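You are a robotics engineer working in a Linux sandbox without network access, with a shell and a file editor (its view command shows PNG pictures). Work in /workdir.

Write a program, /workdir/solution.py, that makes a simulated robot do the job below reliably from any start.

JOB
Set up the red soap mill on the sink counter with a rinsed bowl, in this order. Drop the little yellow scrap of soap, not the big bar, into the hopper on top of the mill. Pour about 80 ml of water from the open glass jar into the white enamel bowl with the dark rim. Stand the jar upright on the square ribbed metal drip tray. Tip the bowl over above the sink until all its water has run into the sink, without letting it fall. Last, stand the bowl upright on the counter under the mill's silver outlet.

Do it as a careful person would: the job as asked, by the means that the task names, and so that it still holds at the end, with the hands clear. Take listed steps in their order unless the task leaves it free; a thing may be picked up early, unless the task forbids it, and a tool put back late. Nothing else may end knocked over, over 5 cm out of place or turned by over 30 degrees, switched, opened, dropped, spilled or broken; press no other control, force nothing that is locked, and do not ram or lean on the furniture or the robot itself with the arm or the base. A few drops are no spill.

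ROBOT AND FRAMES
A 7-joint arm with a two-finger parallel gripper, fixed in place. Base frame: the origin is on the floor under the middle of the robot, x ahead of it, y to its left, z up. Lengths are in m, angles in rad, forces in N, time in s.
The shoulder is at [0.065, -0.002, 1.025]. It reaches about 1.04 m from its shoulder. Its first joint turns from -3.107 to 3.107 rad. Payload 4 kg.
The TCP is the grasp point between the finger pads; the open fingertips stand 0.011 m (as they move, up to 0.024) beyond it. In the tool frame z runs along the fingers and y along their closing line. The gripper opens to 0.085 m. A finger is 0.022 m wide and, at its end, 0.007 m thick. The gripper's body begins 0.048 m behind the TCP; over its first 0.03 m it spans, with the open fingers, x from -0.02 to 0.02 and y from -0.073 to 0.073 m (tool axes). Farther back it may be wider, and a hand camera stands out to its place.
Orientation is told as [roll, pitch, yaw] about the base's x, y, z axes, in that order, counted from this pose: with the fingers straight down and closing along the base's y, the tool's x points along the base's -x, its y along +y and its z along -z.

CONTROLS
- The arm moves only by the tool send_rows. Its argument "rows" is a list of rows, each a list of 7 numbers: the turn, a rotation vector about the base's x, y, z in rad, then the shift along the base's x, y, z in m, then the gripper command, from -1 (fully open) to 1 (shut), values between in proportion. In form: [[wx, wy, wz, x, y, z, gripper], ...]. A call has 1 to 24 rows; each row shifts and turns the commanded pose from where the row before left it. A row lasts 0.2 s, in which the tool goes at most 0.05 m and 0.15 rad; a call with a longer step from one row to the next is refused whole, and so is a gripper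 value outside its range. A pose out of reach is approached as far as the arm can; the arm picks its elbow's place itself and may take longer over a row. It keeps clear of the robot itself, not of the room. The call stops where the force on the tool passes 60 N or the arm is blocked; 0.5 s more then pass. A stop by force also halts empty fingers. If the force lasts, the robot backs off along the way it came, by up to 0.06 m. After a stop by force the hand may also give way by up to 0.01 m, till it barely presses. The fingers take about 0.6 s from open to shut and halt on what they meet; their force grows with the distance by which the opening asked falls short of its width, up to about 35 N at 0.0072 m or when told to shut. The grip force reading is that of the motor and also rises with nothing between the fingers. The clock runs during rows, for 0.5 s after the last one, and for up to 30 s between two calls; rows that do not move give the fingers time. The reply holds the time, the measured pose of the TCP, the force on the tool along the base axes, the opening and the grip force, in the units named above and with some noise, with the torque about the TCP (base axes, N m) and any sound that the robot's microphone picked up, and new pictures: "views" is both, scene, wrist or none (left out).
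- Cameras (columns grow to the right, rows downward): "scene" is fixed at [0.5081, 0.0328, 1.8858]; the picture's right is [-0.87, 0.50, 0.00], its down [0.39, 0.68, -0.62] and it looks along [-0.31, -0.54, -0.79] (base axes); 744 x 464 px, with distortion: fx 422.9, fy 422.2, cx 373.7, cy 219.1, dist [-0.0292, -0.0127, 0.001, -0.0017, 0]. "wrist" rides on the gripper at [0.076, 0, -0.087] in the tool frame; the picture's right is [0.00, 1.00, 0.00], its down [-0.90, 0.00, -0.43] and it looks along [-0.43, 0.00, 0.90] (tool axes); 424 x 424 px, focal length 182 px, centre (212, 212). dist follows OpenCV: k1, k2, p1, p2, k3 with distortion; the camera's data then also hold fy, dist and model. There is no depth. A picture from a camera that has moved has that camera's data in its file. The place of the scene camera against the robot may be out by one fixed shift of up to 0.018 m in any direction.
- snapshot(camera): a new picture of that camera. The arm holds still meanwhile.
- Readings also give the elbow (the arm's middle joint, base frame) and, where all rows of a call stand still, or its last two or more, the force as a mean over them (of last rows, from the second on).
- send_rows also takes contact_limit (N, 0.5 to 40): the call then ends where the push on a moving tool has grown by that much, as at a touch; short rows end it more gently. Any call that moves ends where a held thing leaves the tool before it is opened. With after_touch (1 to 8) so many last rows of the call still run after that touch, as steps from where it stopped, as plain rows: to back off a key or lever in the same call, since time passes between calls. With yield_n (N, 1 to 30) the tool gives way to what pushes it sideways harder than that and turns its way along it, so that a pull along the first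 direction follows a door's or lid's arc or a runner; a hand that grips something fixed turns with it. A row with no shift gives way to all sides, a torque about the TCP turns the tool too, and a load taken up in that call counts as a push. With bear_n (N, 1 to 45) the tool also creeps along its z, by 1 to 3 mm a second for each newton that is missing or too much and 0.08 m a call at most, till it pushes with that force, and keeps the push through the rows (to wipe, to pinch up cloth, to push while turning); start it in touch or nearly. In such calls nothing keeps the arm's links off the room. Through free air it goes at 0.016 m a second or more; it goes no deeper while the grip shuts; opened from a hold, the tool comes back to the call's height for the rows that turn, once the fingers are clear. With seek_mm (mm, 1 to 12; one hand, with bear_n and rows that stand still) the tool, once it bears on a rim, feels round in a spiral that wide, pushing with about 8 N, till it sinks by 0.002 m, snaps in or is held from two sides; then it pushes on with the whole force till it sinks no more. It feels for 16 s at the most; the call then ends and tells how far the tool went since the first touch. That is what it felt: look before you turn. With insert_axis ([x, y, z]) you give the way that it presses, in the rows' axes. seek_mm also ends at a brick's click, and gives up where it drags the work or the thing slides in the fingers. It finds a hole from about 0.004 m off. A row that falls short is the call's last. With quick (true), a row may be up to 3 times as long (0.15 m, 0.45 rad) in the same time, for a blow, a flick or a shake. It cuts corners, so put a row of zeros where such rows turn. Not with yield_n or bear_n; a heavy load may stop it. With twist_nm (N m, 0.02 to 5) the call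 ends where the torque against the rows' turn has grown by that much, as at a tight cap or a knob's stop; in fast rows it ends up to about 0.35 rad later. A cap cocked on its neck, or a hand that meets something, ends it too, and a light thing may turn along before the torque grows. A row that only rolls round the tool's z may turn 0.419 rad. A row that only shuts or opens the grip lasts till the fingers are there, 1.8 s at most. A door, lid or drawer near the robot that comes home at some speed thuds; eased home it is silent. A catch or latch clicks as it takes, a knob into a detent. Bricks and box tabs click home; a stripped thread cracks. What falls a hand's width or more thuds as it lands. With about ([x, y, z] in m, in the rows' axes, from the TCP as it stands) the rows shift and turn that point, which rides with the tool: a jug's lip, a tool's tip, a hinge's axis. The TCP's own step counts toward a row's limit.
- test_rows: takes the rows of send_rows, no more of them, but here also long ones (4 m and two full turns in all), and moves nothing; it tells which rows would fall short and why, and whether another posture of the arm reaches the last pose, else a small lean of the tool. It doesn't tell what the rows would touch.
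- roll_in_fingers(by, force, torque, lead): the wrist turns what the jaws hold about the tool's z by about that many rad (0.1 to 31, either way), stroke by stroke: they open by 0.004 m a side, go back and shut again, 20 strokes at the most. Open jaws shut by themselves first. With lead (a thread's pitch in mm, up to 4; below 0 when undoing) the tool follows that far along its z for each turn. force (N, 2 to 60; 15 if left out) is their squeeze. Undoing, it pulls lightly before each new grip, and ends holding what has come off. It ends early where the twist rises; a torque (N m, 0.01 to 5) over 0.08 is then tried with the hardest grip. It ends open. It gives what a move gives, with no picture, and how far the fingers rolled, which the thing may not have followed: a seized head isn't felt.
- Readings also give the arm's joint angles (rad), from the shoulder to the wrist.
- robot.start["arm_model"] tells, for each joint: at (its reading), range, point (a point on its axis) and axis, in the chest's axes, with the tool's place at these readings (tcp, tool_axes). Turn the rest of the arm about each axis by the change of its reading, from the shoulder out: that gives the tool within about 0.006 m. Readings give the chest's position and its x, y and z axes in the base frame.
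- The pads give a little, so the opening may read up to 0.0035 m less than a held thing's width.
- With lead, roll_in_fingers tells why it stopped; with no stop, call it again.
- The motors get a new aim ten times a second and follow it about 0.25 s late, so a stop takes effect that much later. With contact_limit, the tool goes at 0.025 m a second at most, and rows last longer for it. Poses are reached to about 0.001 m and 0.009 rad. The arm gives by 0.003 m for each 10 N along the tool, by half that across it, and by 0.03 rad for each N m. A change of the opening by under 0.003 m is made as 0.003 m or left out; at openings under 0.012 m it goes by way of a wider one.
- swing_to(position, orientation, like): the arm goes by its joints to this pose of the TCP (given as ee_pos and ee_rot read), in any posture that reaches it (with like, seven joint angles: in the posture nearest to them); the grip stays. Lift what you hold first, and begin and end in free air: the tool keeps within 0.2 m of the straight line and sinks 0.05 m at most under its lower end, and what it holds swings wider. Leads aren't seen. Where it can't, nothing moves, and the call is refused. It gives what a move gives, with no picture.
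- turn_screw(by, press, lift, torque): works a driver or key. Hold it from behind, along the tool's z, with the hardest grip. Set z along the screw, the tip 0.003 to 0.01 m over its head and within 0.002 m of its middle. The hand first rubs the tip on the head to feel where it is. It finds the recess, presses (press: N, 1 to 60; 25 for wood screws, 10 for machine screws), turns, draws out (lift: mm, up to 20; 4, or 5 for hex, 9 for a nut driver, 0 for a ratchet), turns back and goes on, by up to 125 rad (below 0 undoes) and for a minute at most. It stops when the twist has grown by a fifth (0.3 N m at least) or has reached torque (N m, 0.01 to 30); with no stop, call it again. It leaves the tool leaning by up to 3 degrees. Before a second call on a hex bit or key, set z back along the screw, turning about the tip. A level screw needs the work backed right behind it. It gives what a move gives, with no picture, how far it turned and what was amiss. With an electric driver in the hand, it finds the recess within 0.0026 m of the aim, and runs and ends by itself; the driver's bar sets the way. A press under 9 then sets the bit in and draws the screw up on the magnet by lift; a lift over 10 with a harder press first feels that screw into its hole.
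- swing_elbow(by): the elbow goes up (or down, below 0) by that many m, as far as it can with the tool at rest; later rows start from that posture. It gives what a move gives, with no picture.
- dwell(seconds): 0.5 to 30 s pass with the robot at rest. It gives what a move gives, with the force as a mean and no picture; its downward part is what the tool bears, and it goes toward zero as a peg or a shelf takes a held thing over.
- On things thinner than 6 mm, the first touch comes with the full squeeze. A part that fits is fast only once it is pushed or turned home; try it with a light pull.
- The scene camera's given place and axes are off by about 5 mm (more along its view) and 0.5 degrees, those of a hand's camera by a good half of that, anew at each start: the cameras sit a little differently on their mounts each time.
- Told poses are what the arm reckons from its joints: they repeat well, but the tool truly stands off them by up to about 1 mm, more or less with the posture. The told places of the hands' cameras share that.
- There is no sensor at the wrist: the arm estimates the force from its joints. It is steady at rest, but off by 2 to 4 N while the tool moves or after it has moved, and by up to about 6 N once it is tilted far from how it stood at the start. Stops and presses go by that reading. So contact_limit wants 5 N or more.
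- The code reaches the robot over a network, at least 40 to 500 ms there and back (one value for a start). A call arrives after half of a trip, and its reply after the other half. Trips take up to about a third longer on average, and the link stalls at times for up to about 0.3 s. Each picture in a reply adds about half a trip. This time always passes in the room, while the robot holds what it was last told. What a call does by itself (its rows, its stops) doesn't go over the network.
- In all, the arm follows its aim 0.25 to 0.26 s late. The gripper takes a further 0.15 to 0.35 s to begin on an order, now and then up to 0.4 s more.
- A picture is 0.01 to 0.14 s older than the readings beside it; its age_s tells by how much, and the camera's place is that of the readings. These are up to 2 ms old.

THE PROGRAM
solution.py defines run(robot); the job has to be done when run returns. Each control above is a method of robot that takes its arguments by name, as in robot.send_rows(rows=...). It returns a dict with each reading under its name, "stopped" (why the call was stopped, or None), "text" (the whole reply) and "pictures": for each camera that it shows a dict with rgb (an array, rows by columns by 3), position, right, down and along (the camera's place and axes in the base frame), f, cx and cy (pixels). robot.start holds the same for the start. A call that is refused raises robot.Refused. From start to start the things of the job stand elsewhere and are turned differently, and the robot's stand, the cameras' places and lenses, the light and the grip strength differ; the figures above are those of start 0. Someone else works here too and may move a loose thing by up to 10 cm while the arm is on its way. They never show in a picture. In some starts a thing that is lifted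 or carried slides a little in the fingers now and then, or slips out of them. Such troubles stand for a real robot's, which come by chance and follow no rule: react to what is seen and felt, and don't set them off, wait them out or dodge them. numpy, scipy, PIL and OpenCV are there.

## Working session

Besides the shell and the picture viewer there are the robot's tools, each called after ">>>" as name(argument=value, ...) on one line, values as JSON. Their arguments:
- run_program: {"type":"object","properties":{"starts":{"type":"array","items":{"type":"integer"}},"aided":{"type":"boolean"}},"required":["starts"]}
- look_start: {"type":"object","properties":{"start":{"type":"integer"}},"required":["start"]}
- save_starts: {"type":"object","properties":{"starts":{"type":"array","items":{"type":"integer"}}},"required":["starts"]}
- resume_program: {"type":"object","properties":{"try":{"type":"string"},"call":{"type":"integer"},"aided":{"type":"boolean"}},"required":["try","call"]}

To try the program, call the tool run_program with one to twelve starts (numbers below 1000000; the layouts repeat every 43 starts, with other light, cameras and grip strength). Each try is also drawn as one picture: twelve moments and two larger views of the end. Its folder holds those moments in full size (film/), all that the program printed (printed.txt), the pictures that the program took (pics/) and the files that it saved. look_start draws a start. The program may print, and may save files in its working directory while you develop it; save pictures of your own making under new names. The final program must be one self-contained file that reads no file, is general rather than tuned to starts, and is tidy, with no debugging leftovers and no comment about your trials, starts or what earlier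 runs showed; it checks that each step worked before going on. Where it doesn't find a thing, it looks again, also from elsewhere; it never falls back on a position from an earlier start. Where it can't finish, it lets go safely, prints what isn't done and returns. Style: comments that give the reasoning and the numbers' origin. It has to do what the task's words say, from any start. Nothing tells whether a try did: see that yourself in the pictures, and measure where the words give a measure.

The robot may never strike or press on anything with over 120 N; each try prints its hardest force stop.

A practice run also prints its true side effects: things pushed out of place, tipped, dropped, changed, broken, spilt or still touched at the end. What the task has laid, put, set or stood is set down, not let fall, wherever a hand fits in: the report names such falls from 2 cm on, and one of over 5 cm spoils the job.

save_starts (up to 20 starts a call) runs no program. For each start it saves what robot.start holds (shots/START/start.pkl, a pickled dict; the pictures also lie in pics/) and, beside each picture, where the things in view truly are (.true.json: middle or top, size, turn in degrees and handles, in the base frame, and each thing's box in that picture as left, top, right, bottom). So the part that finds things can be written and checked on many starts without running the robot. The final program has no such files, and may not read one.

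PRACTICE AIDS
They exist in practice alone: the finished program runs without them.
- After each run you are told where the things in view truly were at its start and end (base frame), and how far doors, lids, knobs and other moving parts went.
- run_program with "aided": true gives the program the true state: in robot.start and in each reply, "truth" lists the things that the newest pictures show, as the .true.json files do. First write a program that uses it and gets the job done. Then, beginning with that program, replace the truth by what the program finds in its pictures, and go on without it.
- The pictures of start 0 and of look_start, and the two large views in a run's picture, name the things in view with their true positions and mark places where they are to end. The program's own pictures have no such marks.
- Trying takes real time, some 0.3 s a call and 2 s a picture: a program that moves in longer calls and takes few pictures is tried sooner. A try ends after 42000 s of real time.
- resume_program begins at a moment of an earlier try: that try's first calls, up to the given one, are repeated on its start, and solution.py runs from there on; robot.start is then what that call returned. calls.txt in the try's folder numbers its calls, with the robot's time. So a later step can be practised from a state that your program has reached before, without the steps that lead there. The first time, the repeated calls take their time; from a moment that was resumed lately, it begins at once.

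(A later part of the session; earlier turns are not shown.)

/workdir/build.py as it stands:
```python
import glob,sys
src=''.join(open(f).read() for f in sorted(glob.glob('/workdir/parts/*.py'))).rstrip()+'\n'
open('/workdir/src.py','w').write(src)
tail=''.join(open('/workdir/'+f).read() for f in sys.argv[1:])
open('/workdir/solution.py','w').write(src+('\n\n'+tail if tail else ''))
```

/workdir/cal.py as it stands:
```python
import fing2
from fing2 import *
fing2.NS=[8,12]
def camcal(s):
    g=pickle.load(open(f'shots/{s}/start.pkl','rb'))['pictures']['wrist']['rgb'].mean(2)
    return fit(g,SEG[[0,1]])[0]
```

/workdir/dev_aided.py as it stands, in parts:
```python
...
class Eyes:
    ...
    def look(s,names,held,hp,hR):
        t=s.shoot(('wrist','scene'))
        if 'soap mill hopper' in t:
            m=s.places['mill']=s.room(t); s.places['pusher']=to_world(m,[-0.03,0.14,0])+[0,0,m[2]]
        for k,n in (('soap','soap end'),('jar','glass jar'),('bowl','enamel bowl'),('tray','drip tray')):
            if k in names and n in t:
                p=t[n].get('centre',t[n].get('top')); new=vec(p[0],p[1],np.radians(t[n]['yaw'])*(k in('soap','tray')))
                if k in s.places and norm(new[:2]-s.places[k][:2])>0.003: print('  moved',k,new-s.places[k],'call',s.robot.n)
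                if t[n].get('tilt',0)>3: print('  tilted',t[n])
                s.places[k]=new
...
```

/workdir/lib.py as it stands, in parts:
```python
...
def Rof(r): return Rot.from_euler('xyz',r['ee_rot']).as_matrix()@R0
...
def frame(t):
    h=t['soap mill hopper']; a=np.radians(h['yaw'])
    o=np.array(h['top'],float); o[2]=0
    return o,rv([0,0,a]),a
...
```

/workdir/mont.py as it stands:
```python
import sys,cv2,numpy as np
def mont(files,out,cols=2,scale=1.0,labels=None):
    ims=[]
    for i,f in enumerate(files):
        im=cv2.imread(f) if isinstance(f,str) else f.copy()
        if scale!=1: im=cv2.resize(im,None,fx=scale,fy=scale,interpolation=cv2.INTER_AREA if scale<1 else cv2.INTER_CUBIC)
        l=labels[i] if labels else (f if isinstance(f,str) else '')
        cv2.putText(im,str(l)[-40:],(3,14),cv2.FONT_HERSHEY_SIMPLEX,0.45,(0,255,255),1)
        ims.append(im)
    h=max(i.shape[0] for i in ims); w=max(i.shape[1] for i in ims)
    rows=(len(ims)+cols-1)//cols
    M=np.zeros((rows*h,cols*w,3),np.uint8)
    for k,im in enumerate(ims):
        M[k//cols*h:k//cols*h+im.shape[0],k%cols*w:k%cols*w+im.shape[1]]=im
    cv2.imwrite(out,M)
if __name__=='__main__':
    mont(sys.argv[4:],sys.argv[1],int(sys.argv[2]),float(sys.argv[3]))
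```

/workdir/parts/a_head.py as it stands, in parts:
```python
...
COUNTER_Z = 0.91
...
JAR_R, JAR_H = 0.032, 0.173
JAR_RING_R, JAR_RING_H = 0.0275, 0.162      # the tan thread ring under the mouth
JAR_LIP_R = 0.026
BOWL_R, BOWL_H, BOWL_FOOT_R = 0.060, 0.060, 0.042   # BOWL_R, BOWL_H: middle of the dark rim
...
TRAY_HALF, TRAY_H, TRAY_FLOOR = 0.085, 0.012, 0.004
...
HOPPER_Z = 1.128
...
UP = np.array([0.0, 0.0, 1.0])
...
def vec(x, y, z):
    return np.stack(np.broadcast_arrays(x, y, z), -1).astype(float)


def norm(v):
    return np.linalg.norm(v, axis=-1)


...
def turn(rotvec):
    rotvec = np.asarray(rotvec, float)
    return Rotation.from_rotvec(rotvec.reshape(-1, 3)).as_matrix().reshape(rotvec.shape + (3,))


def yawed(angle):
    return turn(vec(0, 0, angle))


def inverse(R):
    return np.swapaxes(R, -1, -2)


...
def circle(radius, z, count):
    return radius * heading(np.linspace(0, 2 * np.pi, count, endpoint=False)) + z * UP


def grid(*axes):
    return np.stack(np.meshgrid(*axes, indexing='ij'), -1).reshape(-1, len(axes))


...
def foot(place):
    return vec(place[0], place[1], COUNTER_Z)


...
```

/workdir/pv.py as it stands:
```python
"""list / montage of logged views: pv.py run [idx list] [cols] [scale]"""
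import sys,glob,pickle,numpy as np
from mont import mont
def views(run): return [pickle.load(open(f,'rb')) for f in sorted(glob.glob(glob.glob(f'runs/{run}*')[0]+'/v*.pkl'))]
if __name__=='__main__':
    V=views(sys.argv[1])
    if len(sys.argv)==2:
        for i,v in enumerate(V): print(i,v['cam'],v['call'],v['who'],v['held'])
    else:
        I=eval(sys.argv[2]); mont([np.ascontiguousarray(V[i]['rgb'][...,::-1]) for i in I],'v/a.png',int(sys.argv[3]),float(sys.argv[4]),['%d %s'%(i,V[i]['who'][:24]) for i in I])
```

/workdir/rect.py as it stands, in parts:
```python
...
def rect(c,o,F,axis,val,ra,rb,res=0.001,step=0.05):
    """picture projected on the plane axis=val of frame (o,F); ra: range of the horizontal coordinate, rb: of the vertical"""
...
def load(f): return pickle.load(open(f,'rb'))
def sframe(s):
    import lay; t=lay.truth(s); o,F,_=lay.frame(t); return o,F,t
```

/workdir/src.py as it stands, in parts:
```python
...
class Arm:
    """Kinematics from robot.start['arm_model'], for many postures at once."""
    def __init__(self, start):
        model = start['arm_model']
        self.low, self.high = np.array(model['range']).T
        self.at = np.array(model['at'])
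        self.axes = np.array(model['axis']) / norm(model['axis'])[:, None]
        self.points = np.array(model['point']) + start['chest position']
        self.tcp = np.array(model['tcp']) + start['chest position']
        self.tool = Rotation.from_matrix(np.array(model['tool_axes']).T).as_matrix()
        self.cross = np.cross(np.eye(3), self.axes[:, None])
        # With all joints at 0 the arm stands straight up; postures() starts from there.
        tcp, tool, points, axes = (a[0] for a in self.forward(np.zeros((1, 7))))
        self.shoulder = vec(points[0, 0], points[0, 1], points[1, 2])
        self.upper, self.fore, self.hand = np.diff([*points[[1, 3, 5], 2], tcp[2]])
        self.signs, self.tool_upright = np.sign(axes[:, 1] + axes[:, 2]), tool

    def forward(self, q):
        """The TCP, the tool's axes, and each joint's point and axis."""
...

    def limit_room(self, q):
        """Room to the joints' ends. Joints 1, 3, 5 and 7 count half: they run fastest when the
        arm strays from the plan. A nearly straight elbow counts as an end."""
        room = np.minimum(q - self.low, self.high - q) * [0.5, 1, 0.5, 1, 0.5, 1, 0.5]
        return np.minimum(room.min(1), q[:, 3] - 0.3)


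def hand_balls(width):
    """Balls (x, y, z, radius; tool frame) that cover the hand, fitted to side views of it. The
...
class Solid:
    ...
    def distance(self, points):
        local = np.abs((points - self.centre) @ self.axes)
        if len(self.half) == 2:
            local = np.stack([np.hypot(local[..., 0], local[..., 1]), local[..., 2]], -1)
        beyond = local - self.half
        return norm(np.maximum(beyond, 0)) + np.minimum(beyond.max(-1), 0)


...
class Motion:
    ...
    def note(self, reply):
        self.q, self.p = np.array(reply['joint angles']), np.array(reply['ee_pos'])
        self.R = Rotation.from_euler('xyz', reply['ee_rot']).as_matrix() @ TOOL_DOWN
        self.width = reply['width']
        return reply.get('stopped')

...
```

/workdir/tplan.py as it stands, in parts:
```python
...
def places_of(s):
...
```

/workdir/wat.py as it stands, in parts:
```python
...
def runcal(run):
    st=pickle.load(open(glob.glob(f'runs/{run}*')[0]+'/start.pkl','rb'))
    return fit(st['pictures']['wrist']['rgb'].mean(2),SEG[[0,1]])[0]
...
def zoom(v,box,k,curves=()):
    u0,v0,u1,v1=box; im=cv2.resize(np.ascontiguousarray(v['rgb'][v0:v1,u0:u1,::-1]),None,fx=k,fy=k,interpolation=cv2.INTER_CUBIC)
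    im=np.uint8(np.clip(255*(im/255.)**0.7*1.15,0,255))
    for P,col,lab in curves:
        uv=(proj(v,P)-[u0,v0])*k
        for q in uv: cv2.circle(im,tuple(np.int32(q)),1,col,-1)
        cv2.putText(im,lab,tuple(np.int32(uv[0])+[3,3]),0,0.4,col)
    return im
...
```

```bash
cd /workdir && cat > tmp.py <<'EOF'
from pv import *
for r in ('010_start1','010_start3'):
    V=views(r)
    for i,v in enumerate(V[:12]):
        t=[t for t in v['truth'] if t['name']=='soap end']
        print(r,i,v['call'],v['who'][:40],v['reading']['t'],v['reading']['ee_pos'],t and (t[0]['centre'],t[0]['yaw']))
V=views('010_start1'); W=views('010_start3')
mont([np.ascontiguousarray(v['rgb'][...,::-1]) for v in (V[4],V[6],W[4],W[6])],'v/a.png',4,0.9,['1 standoff','1 at grip','3 standoff','3 at grip'])
EOF
python3 tmp.py
```

```text
010_start1 0 3 find_things>survey>look>look>shoot 8.2 [0.2302, -0.5027, 1.2427] ([0.065, -0.638, 0.916], 13.0)
010_start1 1 4 find_things>survey>look>look>shoot 8.2 [0.2302, -0.5027, 1.2427] ([0.065, -0.638, 0.916], 13.0)
010_start1 2 6 find_things>survey>look>look>shoot 11.2 [0.116, -0.6687, 1.164] ([0.065, -0.638, 0.916], 13.0)
010_start1 3 7 find_things>survey>look>look>shoot 11.2 [0.116, -0.6687, 1.164] ([0.065, -0.638, 0.916], 13.0)
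010_start1 4 12 drop_soap>take>pick>look>look>shoot 23.4 [0.0471, -0.5592, 0.9829] ([0.065, -0.638, 0.916], 13.0)
010_start1 5 13 drop_soap>take>pick>look>look>shoot 23.4 [0.0471, -0.5592, 0.9829] ([0.065, -0.638, 0.916], 13.0)
010_start1 6 15 drop_soap>take>pick>still_there>shoot 28.3 [0.0629, -0.6277, 0.9331] ([0.065, -0.638, 0.916], 13.0)
010_start1 7 18 drop_soap>take>pick>check_hold>in_hand>s 33.3 [0.0462, -0.5596, 0.9828] ([0.048, -0.57, 0.965], 13.0)
010_start1 8 22 drop_soap>check_hold>in_hand>shoot 41.1 [0.0118, -0.7188, 1.1968] ([0.02, -0.728, 1.18], 45.0)
010_start1 9 23 drop_soap>look>look>shoot 41.1 [0.0118, -0.7188, 1.1968] ([0.02, -0.728, 1.181], 45.0)
010_start1 10 24 drop_soap>look>look>shoot 41.1 [0.0118, -0.7188, 1.1968] ([0.02, -0.728, 1.181], 45.0)
010_start1 11 28 drop_soap>soap_in_hopper>shoot 47.8 [0.0124, -0.7189, 1.1971] ([0.028, -0.731, 1.091], 45.0)
010_start3 0 3 find_things>survey>look>look>shoot 8.0 [0.2659, -0.4677, 1.243] ([0.112, -0.619, 0.916], 96.0)
010_start3 1 4 find_things>survey>look>look>shoot 8.0 [0.2659, -0.4677, 1.243] ([0.112, -0.619, 0.916], 96.0)
010_start3 2 6 find_things>survey>look>look>shoot 11.8 [0.1529, -0.6336, 1.1642] ([0.112, -0.619, 0.916], 96.0)
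010_start3 3 7 find_things>survey>look>look>shoot 11.8 [0.1529, -0.6336, 1.1642] ([0.112, -0.619, 0.916], 96.0)
010_start3 4 11 drop_soap>take>pick>look>look>shoot 24.0 [0.2441, -0.4627, 1.0572] ([0.112, -0.619, 0.916], 96.0)
010_start3 5 12 drop_soap>take>pick>look>look>shoot 24.0 [0.2441, -0.4627, 1.0572] ([0.112, -0.619, 0.916], 96.0)
010_start3 6 14 drop_soap>take>pick>still_there>shoot 29.8 [0.1893, -0.5174, 1.0199] ([0.112, -0.619, 0.916], 96.0)
010_start3 7 18 drop_soap>take>pick>check_hold>in_hand>s 35.8 [0.1903, -0.5171, 1.0463] ([0.112, -0.619, 0.916], 96.0)
010_start3 8 22 drop_soap>take>set_down>carry>check_hold 42.5 [0.2762, -0.3749, 1.0405] ([0.112, -0.619, 0.916], 96.0)
010_start3 9 23 drop_soap>take>set_down>carry>look>look> 42.5 [0.2762, -0.3749, 1.0405] ([0.112, -0.619, 0.916], 96.0)
010_start3 10 24 drop_soap>take>set_down>carry>look>look> 42.5 [0.2762, -0.3749, 1.0405] ([0.112, -0.619, 0.916], 96.0)
010_start3 11 29 drop_soap>take>set_down>look>look>shoot 54.7 [0.3301, -0.3212, 1.0576] ([0.112, -0.619, 0.916], 96.0)
```

View /workdir/v/a.png

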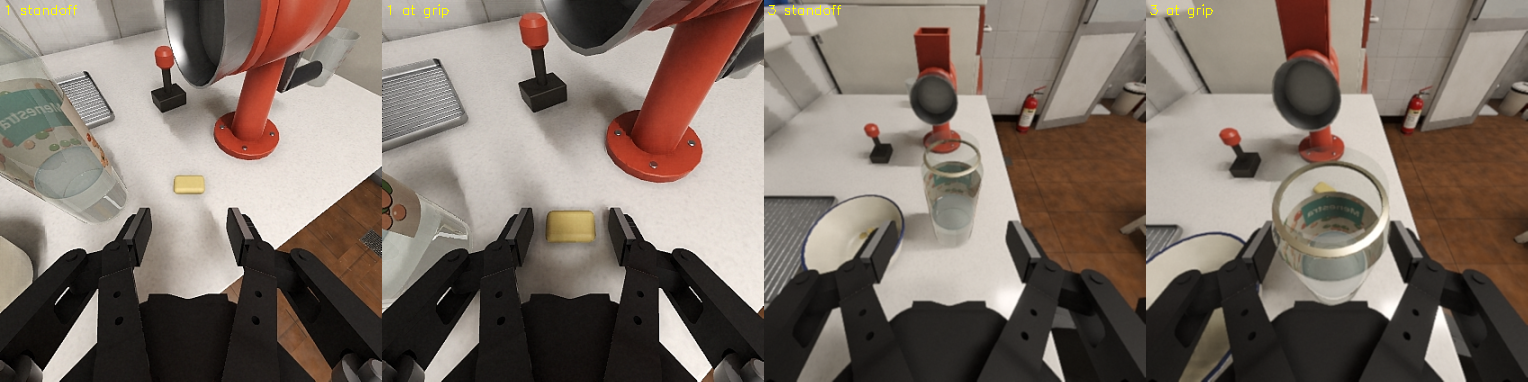

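```bash
cd /workdir && sed -i "s|glob.glob(f'runs/{run}\*')\[0\]|sorted(glob.glob(f'runs/{run}*'),key=len)[0]|" pv.py wat.py && python3 tmp.py | awk '$2>=4 && $2<=9'
```

```text
010_start1 4 14 drop_soap>take>pick>look>look>shoot 22.9 [0.3822, -0.4412, 1.0114] ([0.429, -0.427, 0.916], 17.0)
010_start1 5 15 drop_soap>take>pick>look>look>shoot 22.9 [0.3822, -0.4412, 1.0114] ([0.429, -0.427, 0.916], 17.0)
010_start1 6 17 drop_soap>take>pick>still_there>shoot 27.4 [0.4235, -0.4288, 0.938] ([0.472, -0.397, 0.916], 16.0)
010_start1 7 20 drop_soap>take>pick>check_hold>in_hand>s 32.1 [0.3817, -0.4413, 1.0116] ([0.472, -0.397, 0.916], 16.0)
010_start1 8 23 recover>look>look>shoot 38.5 [0.3416, -0.4535, 1.0857] ([0.472, -0.397, 0.916], 16.0)
010_start1 9 24 recover>look>look>shoot 38.5 [0.3416, -0.4535, 1.0857] ([0.472, -0.397, 0.916], 16.0)
010_start3 4 13 drop_soap>take>pick>look>look>shoot 25.8 [0.1068, -0.5401, 1.0197] ([0.088, -0.557, 0.916], 42.0)
010_start3 5 14 drop_soap>take>pick>look>look>shoot 25.8 [0.1068, -0.5401, 1.0197] ([0.088, -0.557, 0.916], 42.0)
010_start3 6 16 drop_soap>take>pick>still_there>shoot 30.9 [0.0902, -0.5554, 0.9374] ([0.144, -0.616, 0.916], 37.0)
010_start3 7 19 drop_soap>take>pick>check_hold>in_hand>s 36.1 [0.1067, -0.5395, 1.0202] ([0.144, -0.616, 0.916], 37.0)
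010_start3 8 22 recover>look>look>shoot 42.9 [0.1236, -0.525, 1.102] ([0.144, -0.616, 0.916], 37.0)
010_start3 9 23 recover>look>look>shoot 42.9 [0.1236, -0.525, 1.102] ([0.144, -0.616, 0.916], 37.0)
```

View /workdir/v/a.png

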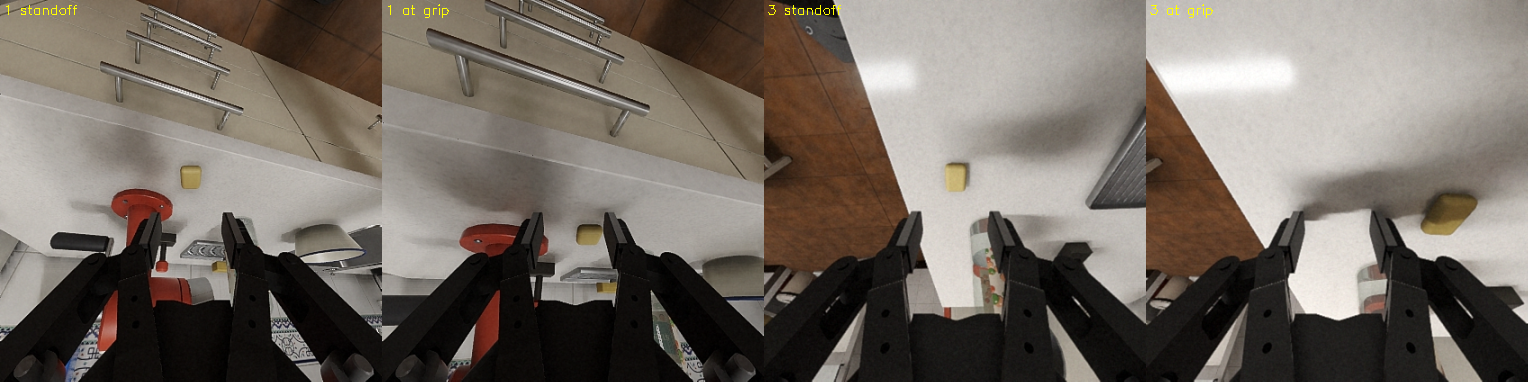

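```bash
cd /workdir
cat > tmp.py <<'EOF'
from wat import *
ims=[];L=[]
for r in ('010_start1','010_start3','010_start38','010_start12'):
    V=views(r); I=[i for i,v in enumerate(V) if v['who'].startswith('pour>carry>check') or v['who'].startswith('pour>_pour_out>tilt>check')]
    for i in I[-6:]: ims.append(zoom(V[i],(137,200,287,350),1.9)); L.append('%s %d'%(r[4:],i))
mont(ims,'v/a.png',6,1,L)
EOF
python3 tmp.py
```

```text
(no output)
```

View /workdir/v/a.png

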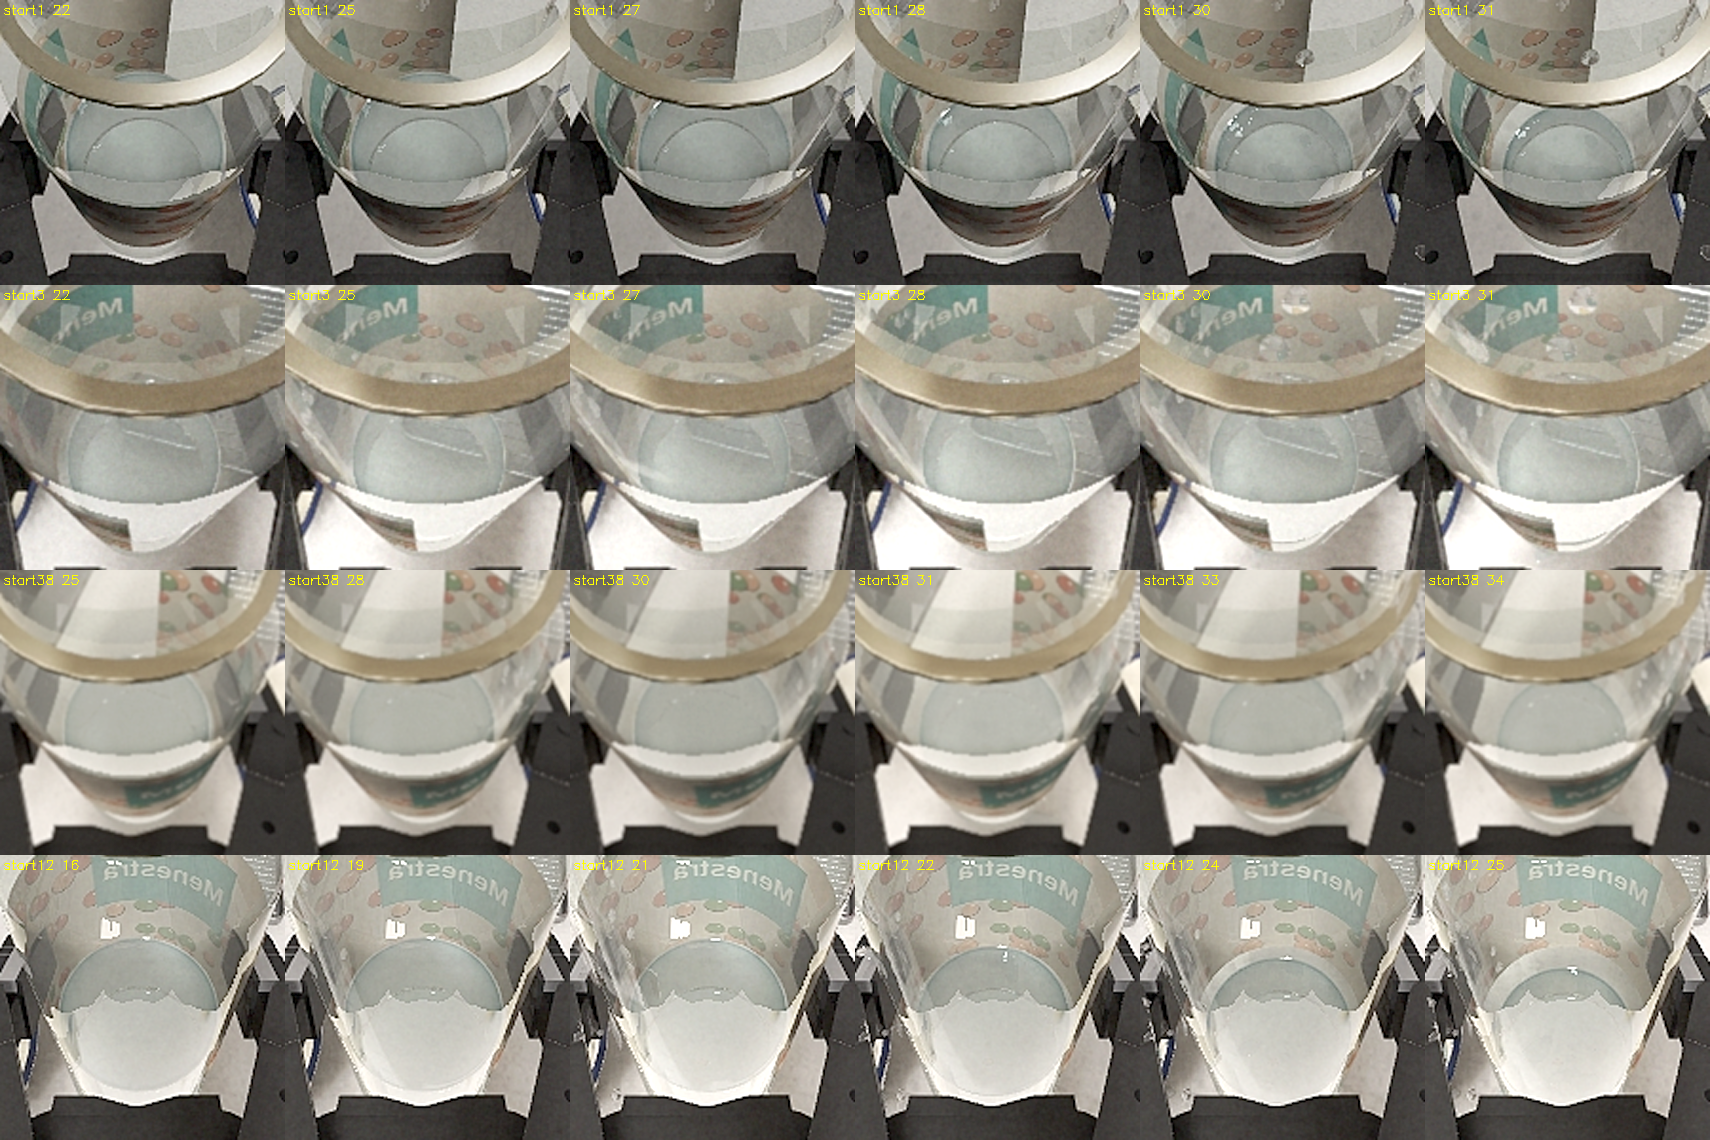

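```bash
cd /workdir && cat > tmp.py <<'EOF'
from rect import *
from mont import mont
ims=[];L=[]
for s in (0,4,18,28,40,57,23,7):
    o,F,t=sframe(s); st=load(f'shots/{s}/start.pkl'); o=o+F@[-0.72,-0.15,0]
    ims.append(rect(st['pictures']['scene'],o,F,'z',0.91,(-0.6,1.2),(-0.3,0.75),0.003,0.1)); L.append(s)
o,F,t=sframe(4); st=load(f'shots/4/start.pkl'); o=o+F@[-0.72,-0.15,0]
ims.append(rect(st['pictures']['wrist'],o,F,'z',0.91,(-0.6,1.2),(-0.3,0.75),0.003,0.1)); L.append('4 wrist')
mont(ims,'v/a.png',3,1,L)
EOF
python3 tmp.py
```

```text
(no output)
```

View /workdir/v/a.png

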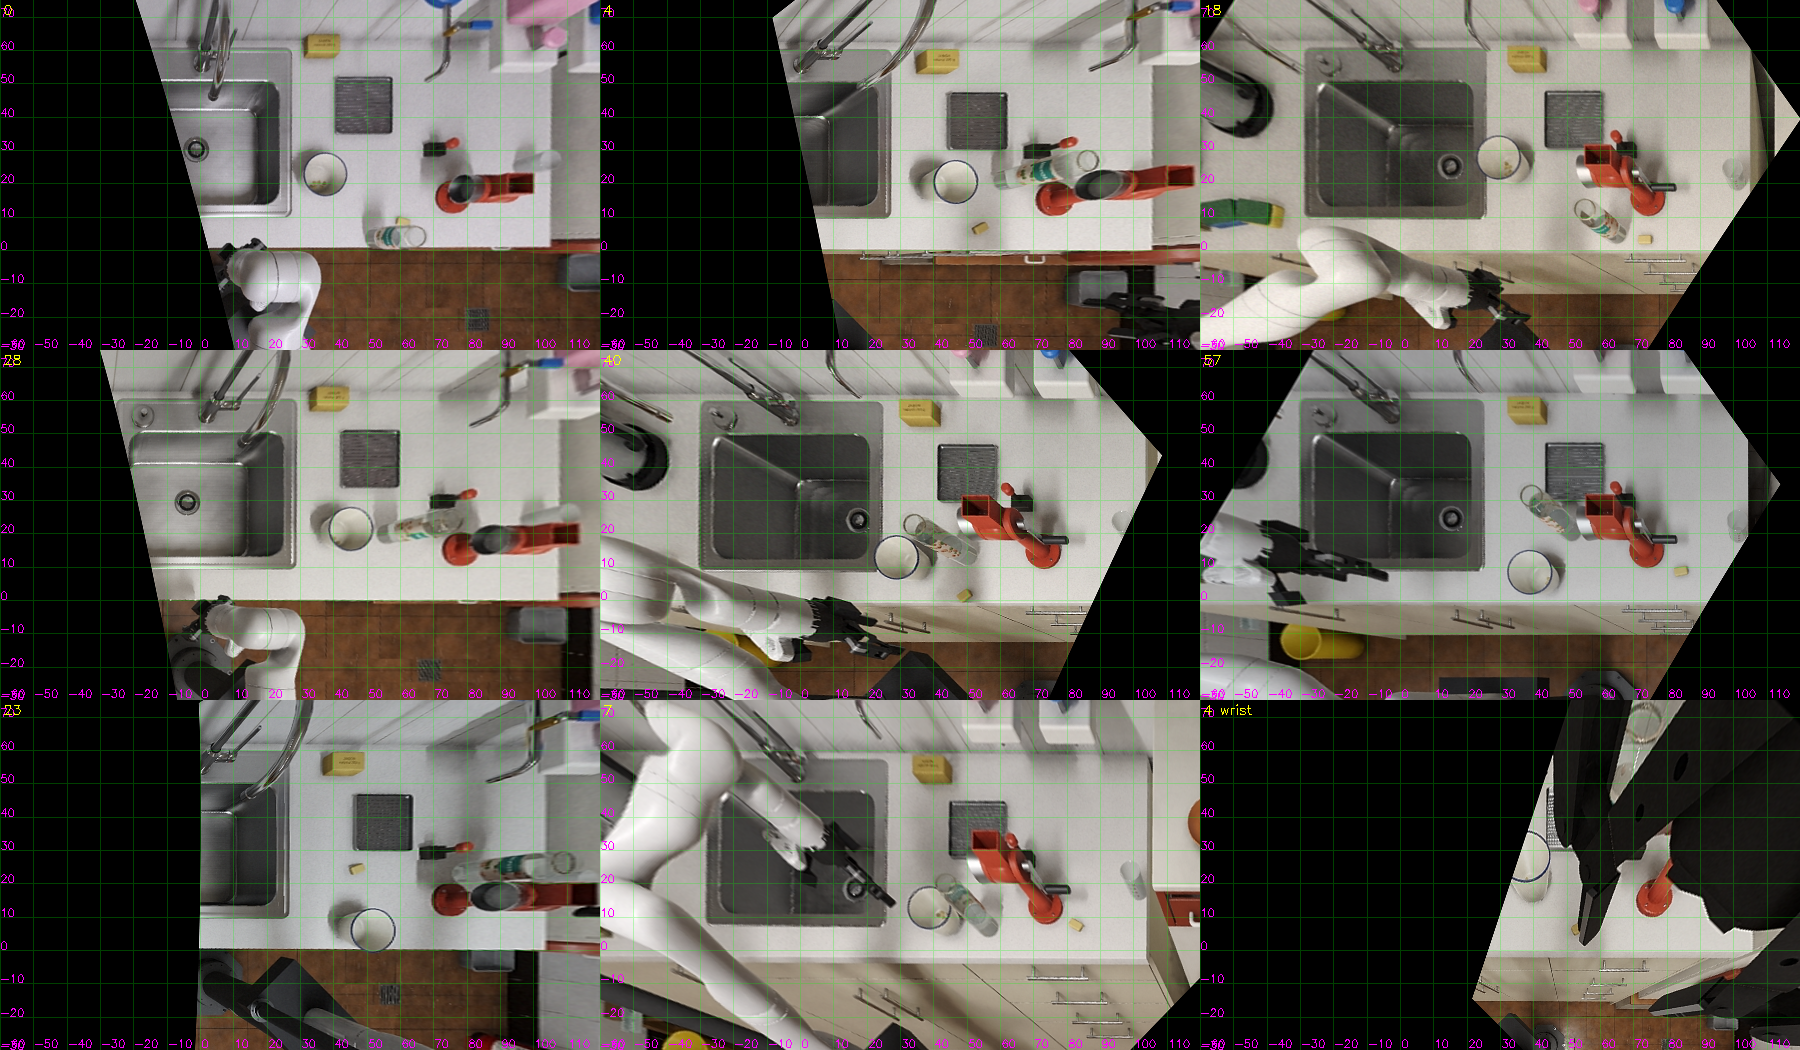

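```bash
cd /workdir && export OMP_NUM_THREADS=1 OPENBLAS_NUM_THREADS=1 && cat > parts/e_see.py <<'EOF'
# ---------------------------------------------------------------------------------- pictures

class View:
    """A picture with its camera. Colours are taken as differences of logarithms and only ever
    compared across an edge, so exposure and colour cast drop out."""

    def __init__(self, picture, robot_balls, mount=np.zeros(6)):
        """mount: the camera's shift and turn from its given place, in its own axes."""
        axes = np.array([picture[key] for key in ('right', 'down', 'along')]).T
        self.position, self.axes = picture['position'] + axes @ mount[:3], axes @ turn(mount[3:])
        self.f = np.float32([picture['f'], picture.get('fy', picture['f'])])
        self.centre = np.float32([picture['cx'], picture['cy']]) - 0.5
        rgb = np.float32(picture['rgb'])
        if 'dist' in picture:
            K = np.array([[self.f[0], 0, self.centre[0]], [0, self.f[1], self.centre[1]], [0, 0, 1]])
            maps = cv2.initUndistortRectifyMap(K, np.array(picture['dist']), None, K, rgb.shape[1::-1],
                                               cv2.CV_32FC1)
            rgb = cv2.remap(rgb, *maps, cv2.INTER_CUBIC, borderMode=cv2.BORDER_REPLICATE).clip(0)
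        r, g, b = np.log(rgb + 15).transpose(2, 0, 1)   # the 15 quiets the grain in dark parts
        self.colours = {'red': r - g, 'blue': b - r, 'yellow': g - b - np.abs(r - g),
                        'dark': -(r + g + b) / 3}
        self.blurred = {}
        self.robot = np.zeros(r.shape, np.uint8)
        for *centre, radius in robot_balls:
            outline = self.project(centre + radius * BALL)
            if norm(centre - self.position) > radius + 0.01 and np.abs(outline).max() < 5000:
                cv2.fillConvexPoly(self.robot, cv2.convexHull(np.int32(outline)), 1)

    def depth(self, points):
        return (points - self.position) @ self.axes[:, 2]

    def project(self, points):
        """Pixels of points; those behind the camera come out far off the picture."""
        local = np.float32(points - self.position) @ np.float32(self.axes)
        return local[..., :2] / np.maximum(local[..., 2:], 1e-4) * self.f + self.centre

    def sample(self, colour, blur, points):
        """NaN off the picture, and for 'dark' on the robot, which is itself black and white."""
        if (colour, blur) not in self.blurred:
            image = cv2.GaussianBlur(self.colours[colour], (0, 0), blur)
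            self.blurred[colour, blur] = np.where(self.robot * (colour == 'dark'), np.nan, image)
        pixels = self.project(points).reshape(len(points), -1, 2).clip(-9, 9999)
        return cv2.remap(self.blurred[colour, blur], pixels, None, cv2.INTER_LINEAR,
                         borderValue=np.nan).reshape(points.shape[:-1])

    def shows(self, points, solids):
        """Which points lie in the picture with neither the robot nor a solid before them."""
        free = np.isfinite(self.sample('dark', 1, points))
        line = points + np.linspace(0.02, 0.98, 50)[:, None, None] * (self.position - points)
        for solid in solids:
            free &= solid.distance(line).min(0) > 0
        return free


BALL = np.vstack([circle(np.sqrt(1 - z * z), z, 10) for z in (-0.92, -0.55, 0, 0.55, 0.92)])


def slab(x, y, z, chamfer=0.0):
    """Corners of a box with these half sizes in x and y, between the heights z."""
    return np.vstack([grid((-x, x), (chamfer - y, y - chamfer), z),
                      grid((chamfer - x, x - chamfer), (-y, y), z)])


def upright(x, radius, z):
    return np.vstack([circle(radius, height, 24) for height in z]) + [x, 0, 0]


def lying(x, radius, z):
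    return upright(0, radius, x)[:, ::-1] + z * UP


class Hull:
    """A convex part, known by its corners, that has more of a colour than what lies round it.
    step: the contrast that counts as a clear edge."""

    def __init__(self, colour, step, corners):
        self.colour, self.step, self.corners = colour, step, corners

    def sides(self, eye, centre):
        """The sides of the outline as seen from eye: their ends, and the outward normals of the
        planes through them and the eye."""
        rays = self.corners - eye
        sight = (centre - eye) / norm(centre - eye)
        across = np.linalg.svd([sight])[2][1:]
        flat = rays @ across.T / np.maximum(rays @ sight, 1e-3)[:, None]
        a = self.corners[cv2.convexHull(np.float32(1000 * flat), returnPoints=False).ravel()]
        b = np.roll(a, -1, 0)
        normals = np.cross(a - eye, b - eye)
        normals *= (np.sign(normals @ (eye - self.corners.mean(0))) / (norm(normals) + 1e-12))[:, None]
        return a, b, normals

    def probes(self, eye, angle, others, count):
        a, b, normals = self.sides(eye, self.corners.mean(0))
        ends = np.cumsum(norm(np.cross(a - eye, b - eye)) + 1e-12)
        at = (np.arange(count) + 0.5) / count * ends[-1]
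        side = np.searchsorted(ends, at)
        share = (ends[side] - at) / np.diff(np.r_[0, ends])[side]
        points = b[side] + share[:, None] * (a - b)[side]
        gap = angle * norm(points - eye)[:, None] * normals[side]
        free = np.ones(count, bool)
        for other in others:        # no edge shows where parts overlap
            free &= ((points + gap - eye) @ other.sides(eye, other.corners.mean(0))[2].T).max(1) > 0
        return np.array([[points - gap], [points + gap]])[:, :, free]


class Ring:
    """A level ring of round section; it has to stand out from both its sides."""

    def __init__(self, colour, step, radius, height, thickness):
        self.colour, self.step, self.radius, self.height, self.half = colour, step, radius, height, thickness / 2

    def probes(self, eye, angle, others, count):
        points = circle(self.radius, self.height, count)
        across = np.cross(np.cross(UP, points), points - eye)
        across *= np.array([1, -1])[:, None, None] / norm(across)[:, None]
        gap = angle * norm(points - eye)[:, None]
        return points + across * np.array([np.maximum(self.half - gap, 0), self.half + gap])[:, None]


class Lines:
    """Straight edges (from, to, toward the darker side), whatever the view."""

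    def __init__(self, step, edges):
        self.colour, self.step, self.edges = 'dark', step, np.array(edges, float)

    def probes(self, eye, angle, others, count):
        a, b, toward = self.edges.transpose(1, 0, 2)
        ends = np.cumsum(norm(b - a))
        at = (np.arange(count) + 0.5) / count * ends[-1]
        side = np.searchsorted(ends, at)
        points = b[side] + ((ends[side] - at) / norm(b - a)[side])[:, None] * (a - b)[side]
        across = np.cross((b - a)[side], points - eye)
        across *= (np.sign((across * toward[side]).sum(1)) / norm(across))[:, None]
        gap = angle * norm(points - eye)[:, None] * across
        return np.array([[points + gap], [points - gap]])


def level_edges(corners, closed, side):
    """Edges along corners in the counter's plane, darker on their left (side 1) or right (-1)."""
    a = np.c_[corners, np.zeros(len(corners))]
    return [(p, q, side * np.cross(UP, q - p)) for p, q in zip(a, np.roll(a, -1, 0) if closed else a[1:])]


# What the things look like, from their foot. The parts' sizes were fitted to close-up pictures.
SHAPES = {
    'soap': [Hull('yellow', 0.3, slab(0.0197, 0.0127, (0.001, 0.011), 0.003))],
    'jar': [Ring('yellow', 0.08, JAR_RING_R, JAR_RING_H, 0.003)],
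    'bowl': [Ring('blue', 0.25, BOWL_R, BOWL_H, 0.003)],
    'tray': [Hull('dark', 0.5, slab(TRAY_HALF, TRAY_HALF, (0, TRAY_H), 0.005))],
    'pusher': [Hull('dark', 0.8, slab(0.026, 0.019, (0, 0.026))),
               Hull('red', 0.5, upright(0, 0.012, (0.066, 0.08)))],
    'mill': [Hull('red', 0.5, slab(0.0315, 0.0245, (0.15, HOPPER_Z - COUNTER_Z))),     # hopper
             Hull('red', 0.5, lying((-0.056, 0.05), 0.036, 0.144)),                    # drum
             Hull('red', 0.5, upright(0.02, 0.019, (0.01, 0.12))),                     # column
             Hull('red', 0.5, upright(0.022, 0.049, (0, 0.01))),                       # foot
             Hull(None, 0, lying((-0.092, -0.056), 0.037, 0.144))],                    # outlet
    'room': [Lines(0.25, level_edges([(-0.6, 0), (1.02, 0), (1.02, 0.5)], False, -1)
                   + level_edges([(-0.268, 0.09), (0.265, 0.09), (0.265, 0.595), (-0.268, 0.595)], True, 1))],
    # The tips and the far edges of the open pads, in the tool frame.
    'pads': [Lines(0.5, [np.array(edge) * [1, side, 1] for side in (1, -1) for edge in (
        [(0.006, 0.0426, 0.0108), (-0.006, 0.0426, 0.0108), (0, 0, -1)],
        [(-0.011, 0.0426, 0.005), (-0.011, 0.0426, -0.023), (1, 0, 0)])])],
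}


class Match:
    """Tells how well a shape fits a view, for poses near a given one: by the contrast between
    points gap pixels inside and outside its outline, from 0 (no edge) to nearly 1."""

    def __init__(self, view, shape, p, R, gap, count=48):
        self.view, self.blur, self.parts = view, round(0.5 * gap + 0.1, 1), []
        eye = (view.position - p) @ R
        for part in shape:
            if part.colour:
                others = [other for other in shape if other is not part and other.colour in (part.colour, None)]
                probes = part.probes(eye, gap / view.f[0], others, count)
                if probes.size:
                    self.parts.append((part, np.float32(probes)))

    def edges(self, p, R):
        """For poses p, R: each probe's share."""
        found = []
        for part, probes in self.parts:
            points = np.float32(p)[:, None] + probes.reshape(-1, 3) @ np.float32(inverse(R))
            values = self.view.sample(part.colour, self.blur, points).reshape(len(p), *probes.shape[:-1])
            contrast = (values[:, 0] - values[:, 1]).min(1) / part.step
            found.append(np.tanh(np.nan_to_num(contrast).clip(-0.1)))
        return np.hstack(found) if found else np.zeros((len(p), 1))

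    def __call__(self, p, R):
        return self.edges(p, R).mean(1)

    def shown(self, p, R, solids):
        """The share of the outline that should show at this pose."""
        if not self.parts:
            return 0
        return self.view.shows(p + np.vstack([probes[0, 0] for _, probes in self.parts]) @ R.T, solids).mean()


def climb(score, mean, spread, count=160, rounds=5):
    """The cross-entropy method: try values at random, narrow down on the best eighth, repeat."""
    rng, root = np.random.default_rng(0), np.diag(spread)
    for _ in range(rounds):
        tries = np.vstack([mean, mean + rng.standard_normal((count, len(mean))) @ root.T])
        best = tries[np.argsort(-score(tries), kind='stable')[:20]]
        weights = np.log(20.5 / np.arange(1, 21))
        mean = np.average(best, 0, weights)
        root = 1.3 * np.linalg.cholesky(np.cov(best.T, aweights=weights) + np.diag(spread * 0.01 + 1e-9) ** 2)
    return mean


def standing(places):
    """The feet and axes of things that stand at these places on the counter."""
    return vec(places[..., 0], places[..., 1], COUNTER_Z), yawed(places[..., 2])


EOF
python3 - <<'EOF'
f='parts/b_model.py'; s=open(f).read()
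s=s.replace('''    def limit_room(self, q):''','''    def balls(self, q, width):
        """Balls (x, y, z, radius) that cover the arm and the hand, to tell where they hide things."""
        (p,), (R,), (points,), _ = self.forward(q[None])
        hand, chain = hand_balls(width), [points[0], *points[[1, 3, 5]]]
        links = np.vstack([np.linspace(a, b, 9) for a, b in zip(chain, chain[1:])])
        return np.vstack([np.c_[p + hand[:, :3] @ R.T, hand[:, 3]], np.c_[links, np.full(len(links), 0.075)]])

    def limit_room(self, q):''')
open(f,'w').write(s)
f='parts/a_head.py'; s=open(f).read()
s=s.replace("0.0275, 0.162 ","0.026, 0.159  ")
open(f,'w').write(s)
EOF
python3 build.py dev_aided.py dev_log.py
cat > tsee.py <<'EOF'
"""offline data for the perception"""
import glob,pickle,re,os,time,numpy as np,cv2
import src as S
from lib import Rof
from mont import mont
np.set_printoptions(precision=4,suppress=True,linewidth=170)
NAMES={'soap':'soap end','jar':'glass jar','bowl':'enamel bowl','tray':'drip tray'}
def tool(r): return np.array(r['ee_pos']),Rof(r)
def true_places(truth,base):
    P={k:v for k,v in base.items() if k in('room','mill','pusher','tray')}; t={x['name']:x for x in truth or []}
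    for k,n in NAMES.items():
        if n in t:
            p=t[n].get('centre',t[n].get('top')); P[k]=S.vec(p[0],p[1],np.radians(t[n]['yaw'])*(k in('soap','tray')))
    return P,t
def oldcal(st):
    from cal import fit,SEG
    return fit(st['pictures']['wrist']['rgb'].mean(2),SEG[[0,1]])[0]
class Run:
    def __init__(s,d):
        from tplan import places_of
        s.d=d; s.st=pickle.load(open(d+'/start.pkl','rb')); s.arm=S.Arm(s.st); s.n=int(re.findall(r'start(\d+)',d)[0]); s.base=places_of(s.n%43)
        s.V=[pickle.load(open(f,'rb')) for f in sorted(glob.glob(d+'/v*.pkl'))]; s.mount=oldcal(s.st)
    def view(s,i):
        v=s.V[i]; r=v['reading']
        return S.View(v,s.arm.balls(np.array(r['joint angles']),r['width']),s.mount if v['cam']=='wrist' else np.zeros(6))
def runs(pat): return [Run(d) for p in pat.split(',') for d in sorted(glob.glob('runs/'+p+'*')) if os.path.exists(d+'/start.pkl')]
def draw(view,rgb,match,p,R,k=2):
    im=cv2.resize(np.ascontiguousarray(rgb[...,::-1]),None,fx=k,fy=k,interpolation=cv2.INTER_CUBIC); e=match.edges(p[None],R[None])[0]; i=0
    for part,pr in match.parts:
        for j in range(pr.shape[2]):
            for sd in range(pr.shape[1]):
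                uv=(view.project(p+(pr[0,sd,j]+pr[1,sd,j])/2@R.T)+0.5)*k
                if np.abs(uv).max()<3000: cv2.circle(im,tuple(np.int32(uv)),1,(0,255,0) if e[i]>0.4 else (255,0,255),-1)
            i+=1
    return im
EOF
cat > tmp.py <<'EOF'
from tsee import *
R=runs('010_start12')[0]; ims=[]
for i in (0,2):
    v=R.view(i); P,t=true_places(R.V[i]['truth'],R.base); rgb=R.V[i]['rgb']; k=2
    for n in P:
        p,A=S.standing(P[n]); m=S.Match(v,S.SHAPES[n],p,A,1.5); print(i,n,m(p[None],A[None]),m.shown(p,A,[]))
        rgb=draw(v,rgb,m,p,A,1)[...,::-1] if 0 else rgb
        im=draw(v,R.V[i]['rgb'],m,p,A,2); base=cv2.resize(np.ascontiguousarray(R.V[i]['rgb'][...,::-1]),None,fx=2,fy=2,interpolation=cv2.INTER_CUBIC)
        acc=im if n==list(P)[0] else np.where((im!=base).any(2,keepdims=True),im,acc)
    ims.append(acc)
mont(ims,'v/a.png',2,1,['',''])
EOF
python3 tmp.py
```

```text
0 room [0.3139] 0.3958333333333333
0 mill [0.5708] 0.9107142857142857
0 pusher [0.7625] 1.0
0 tray [0.7655] 1.0
0 soap [0.555] 1.0Traceback (most recent call last):
  File "/workdir/tmp.py", line 6, in <module>
    p,A=S.standing(P[n]); m=S.Match(v,S.SHAPES[n],p,A,1.5); print(i,n,m(p[None],A[None]),m.shown(p,A,[]))
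                            ~~~~~~~^^^^^^^^^^^^^^^^^^^^^^^
  File "/workdir/src.py", line 1063, in __init__
    probes = part.probes(eye, gap / view.f[0], others, count)
  File "/workdir/src.py", line 1002, in probes
    across *= np.array([1, -1])[:, None, None] / norm(across)[:, None]
ValueError: non-broadcastable output operand with shape (48,3) doesn't match the broadcast shape (2,48,3)
```

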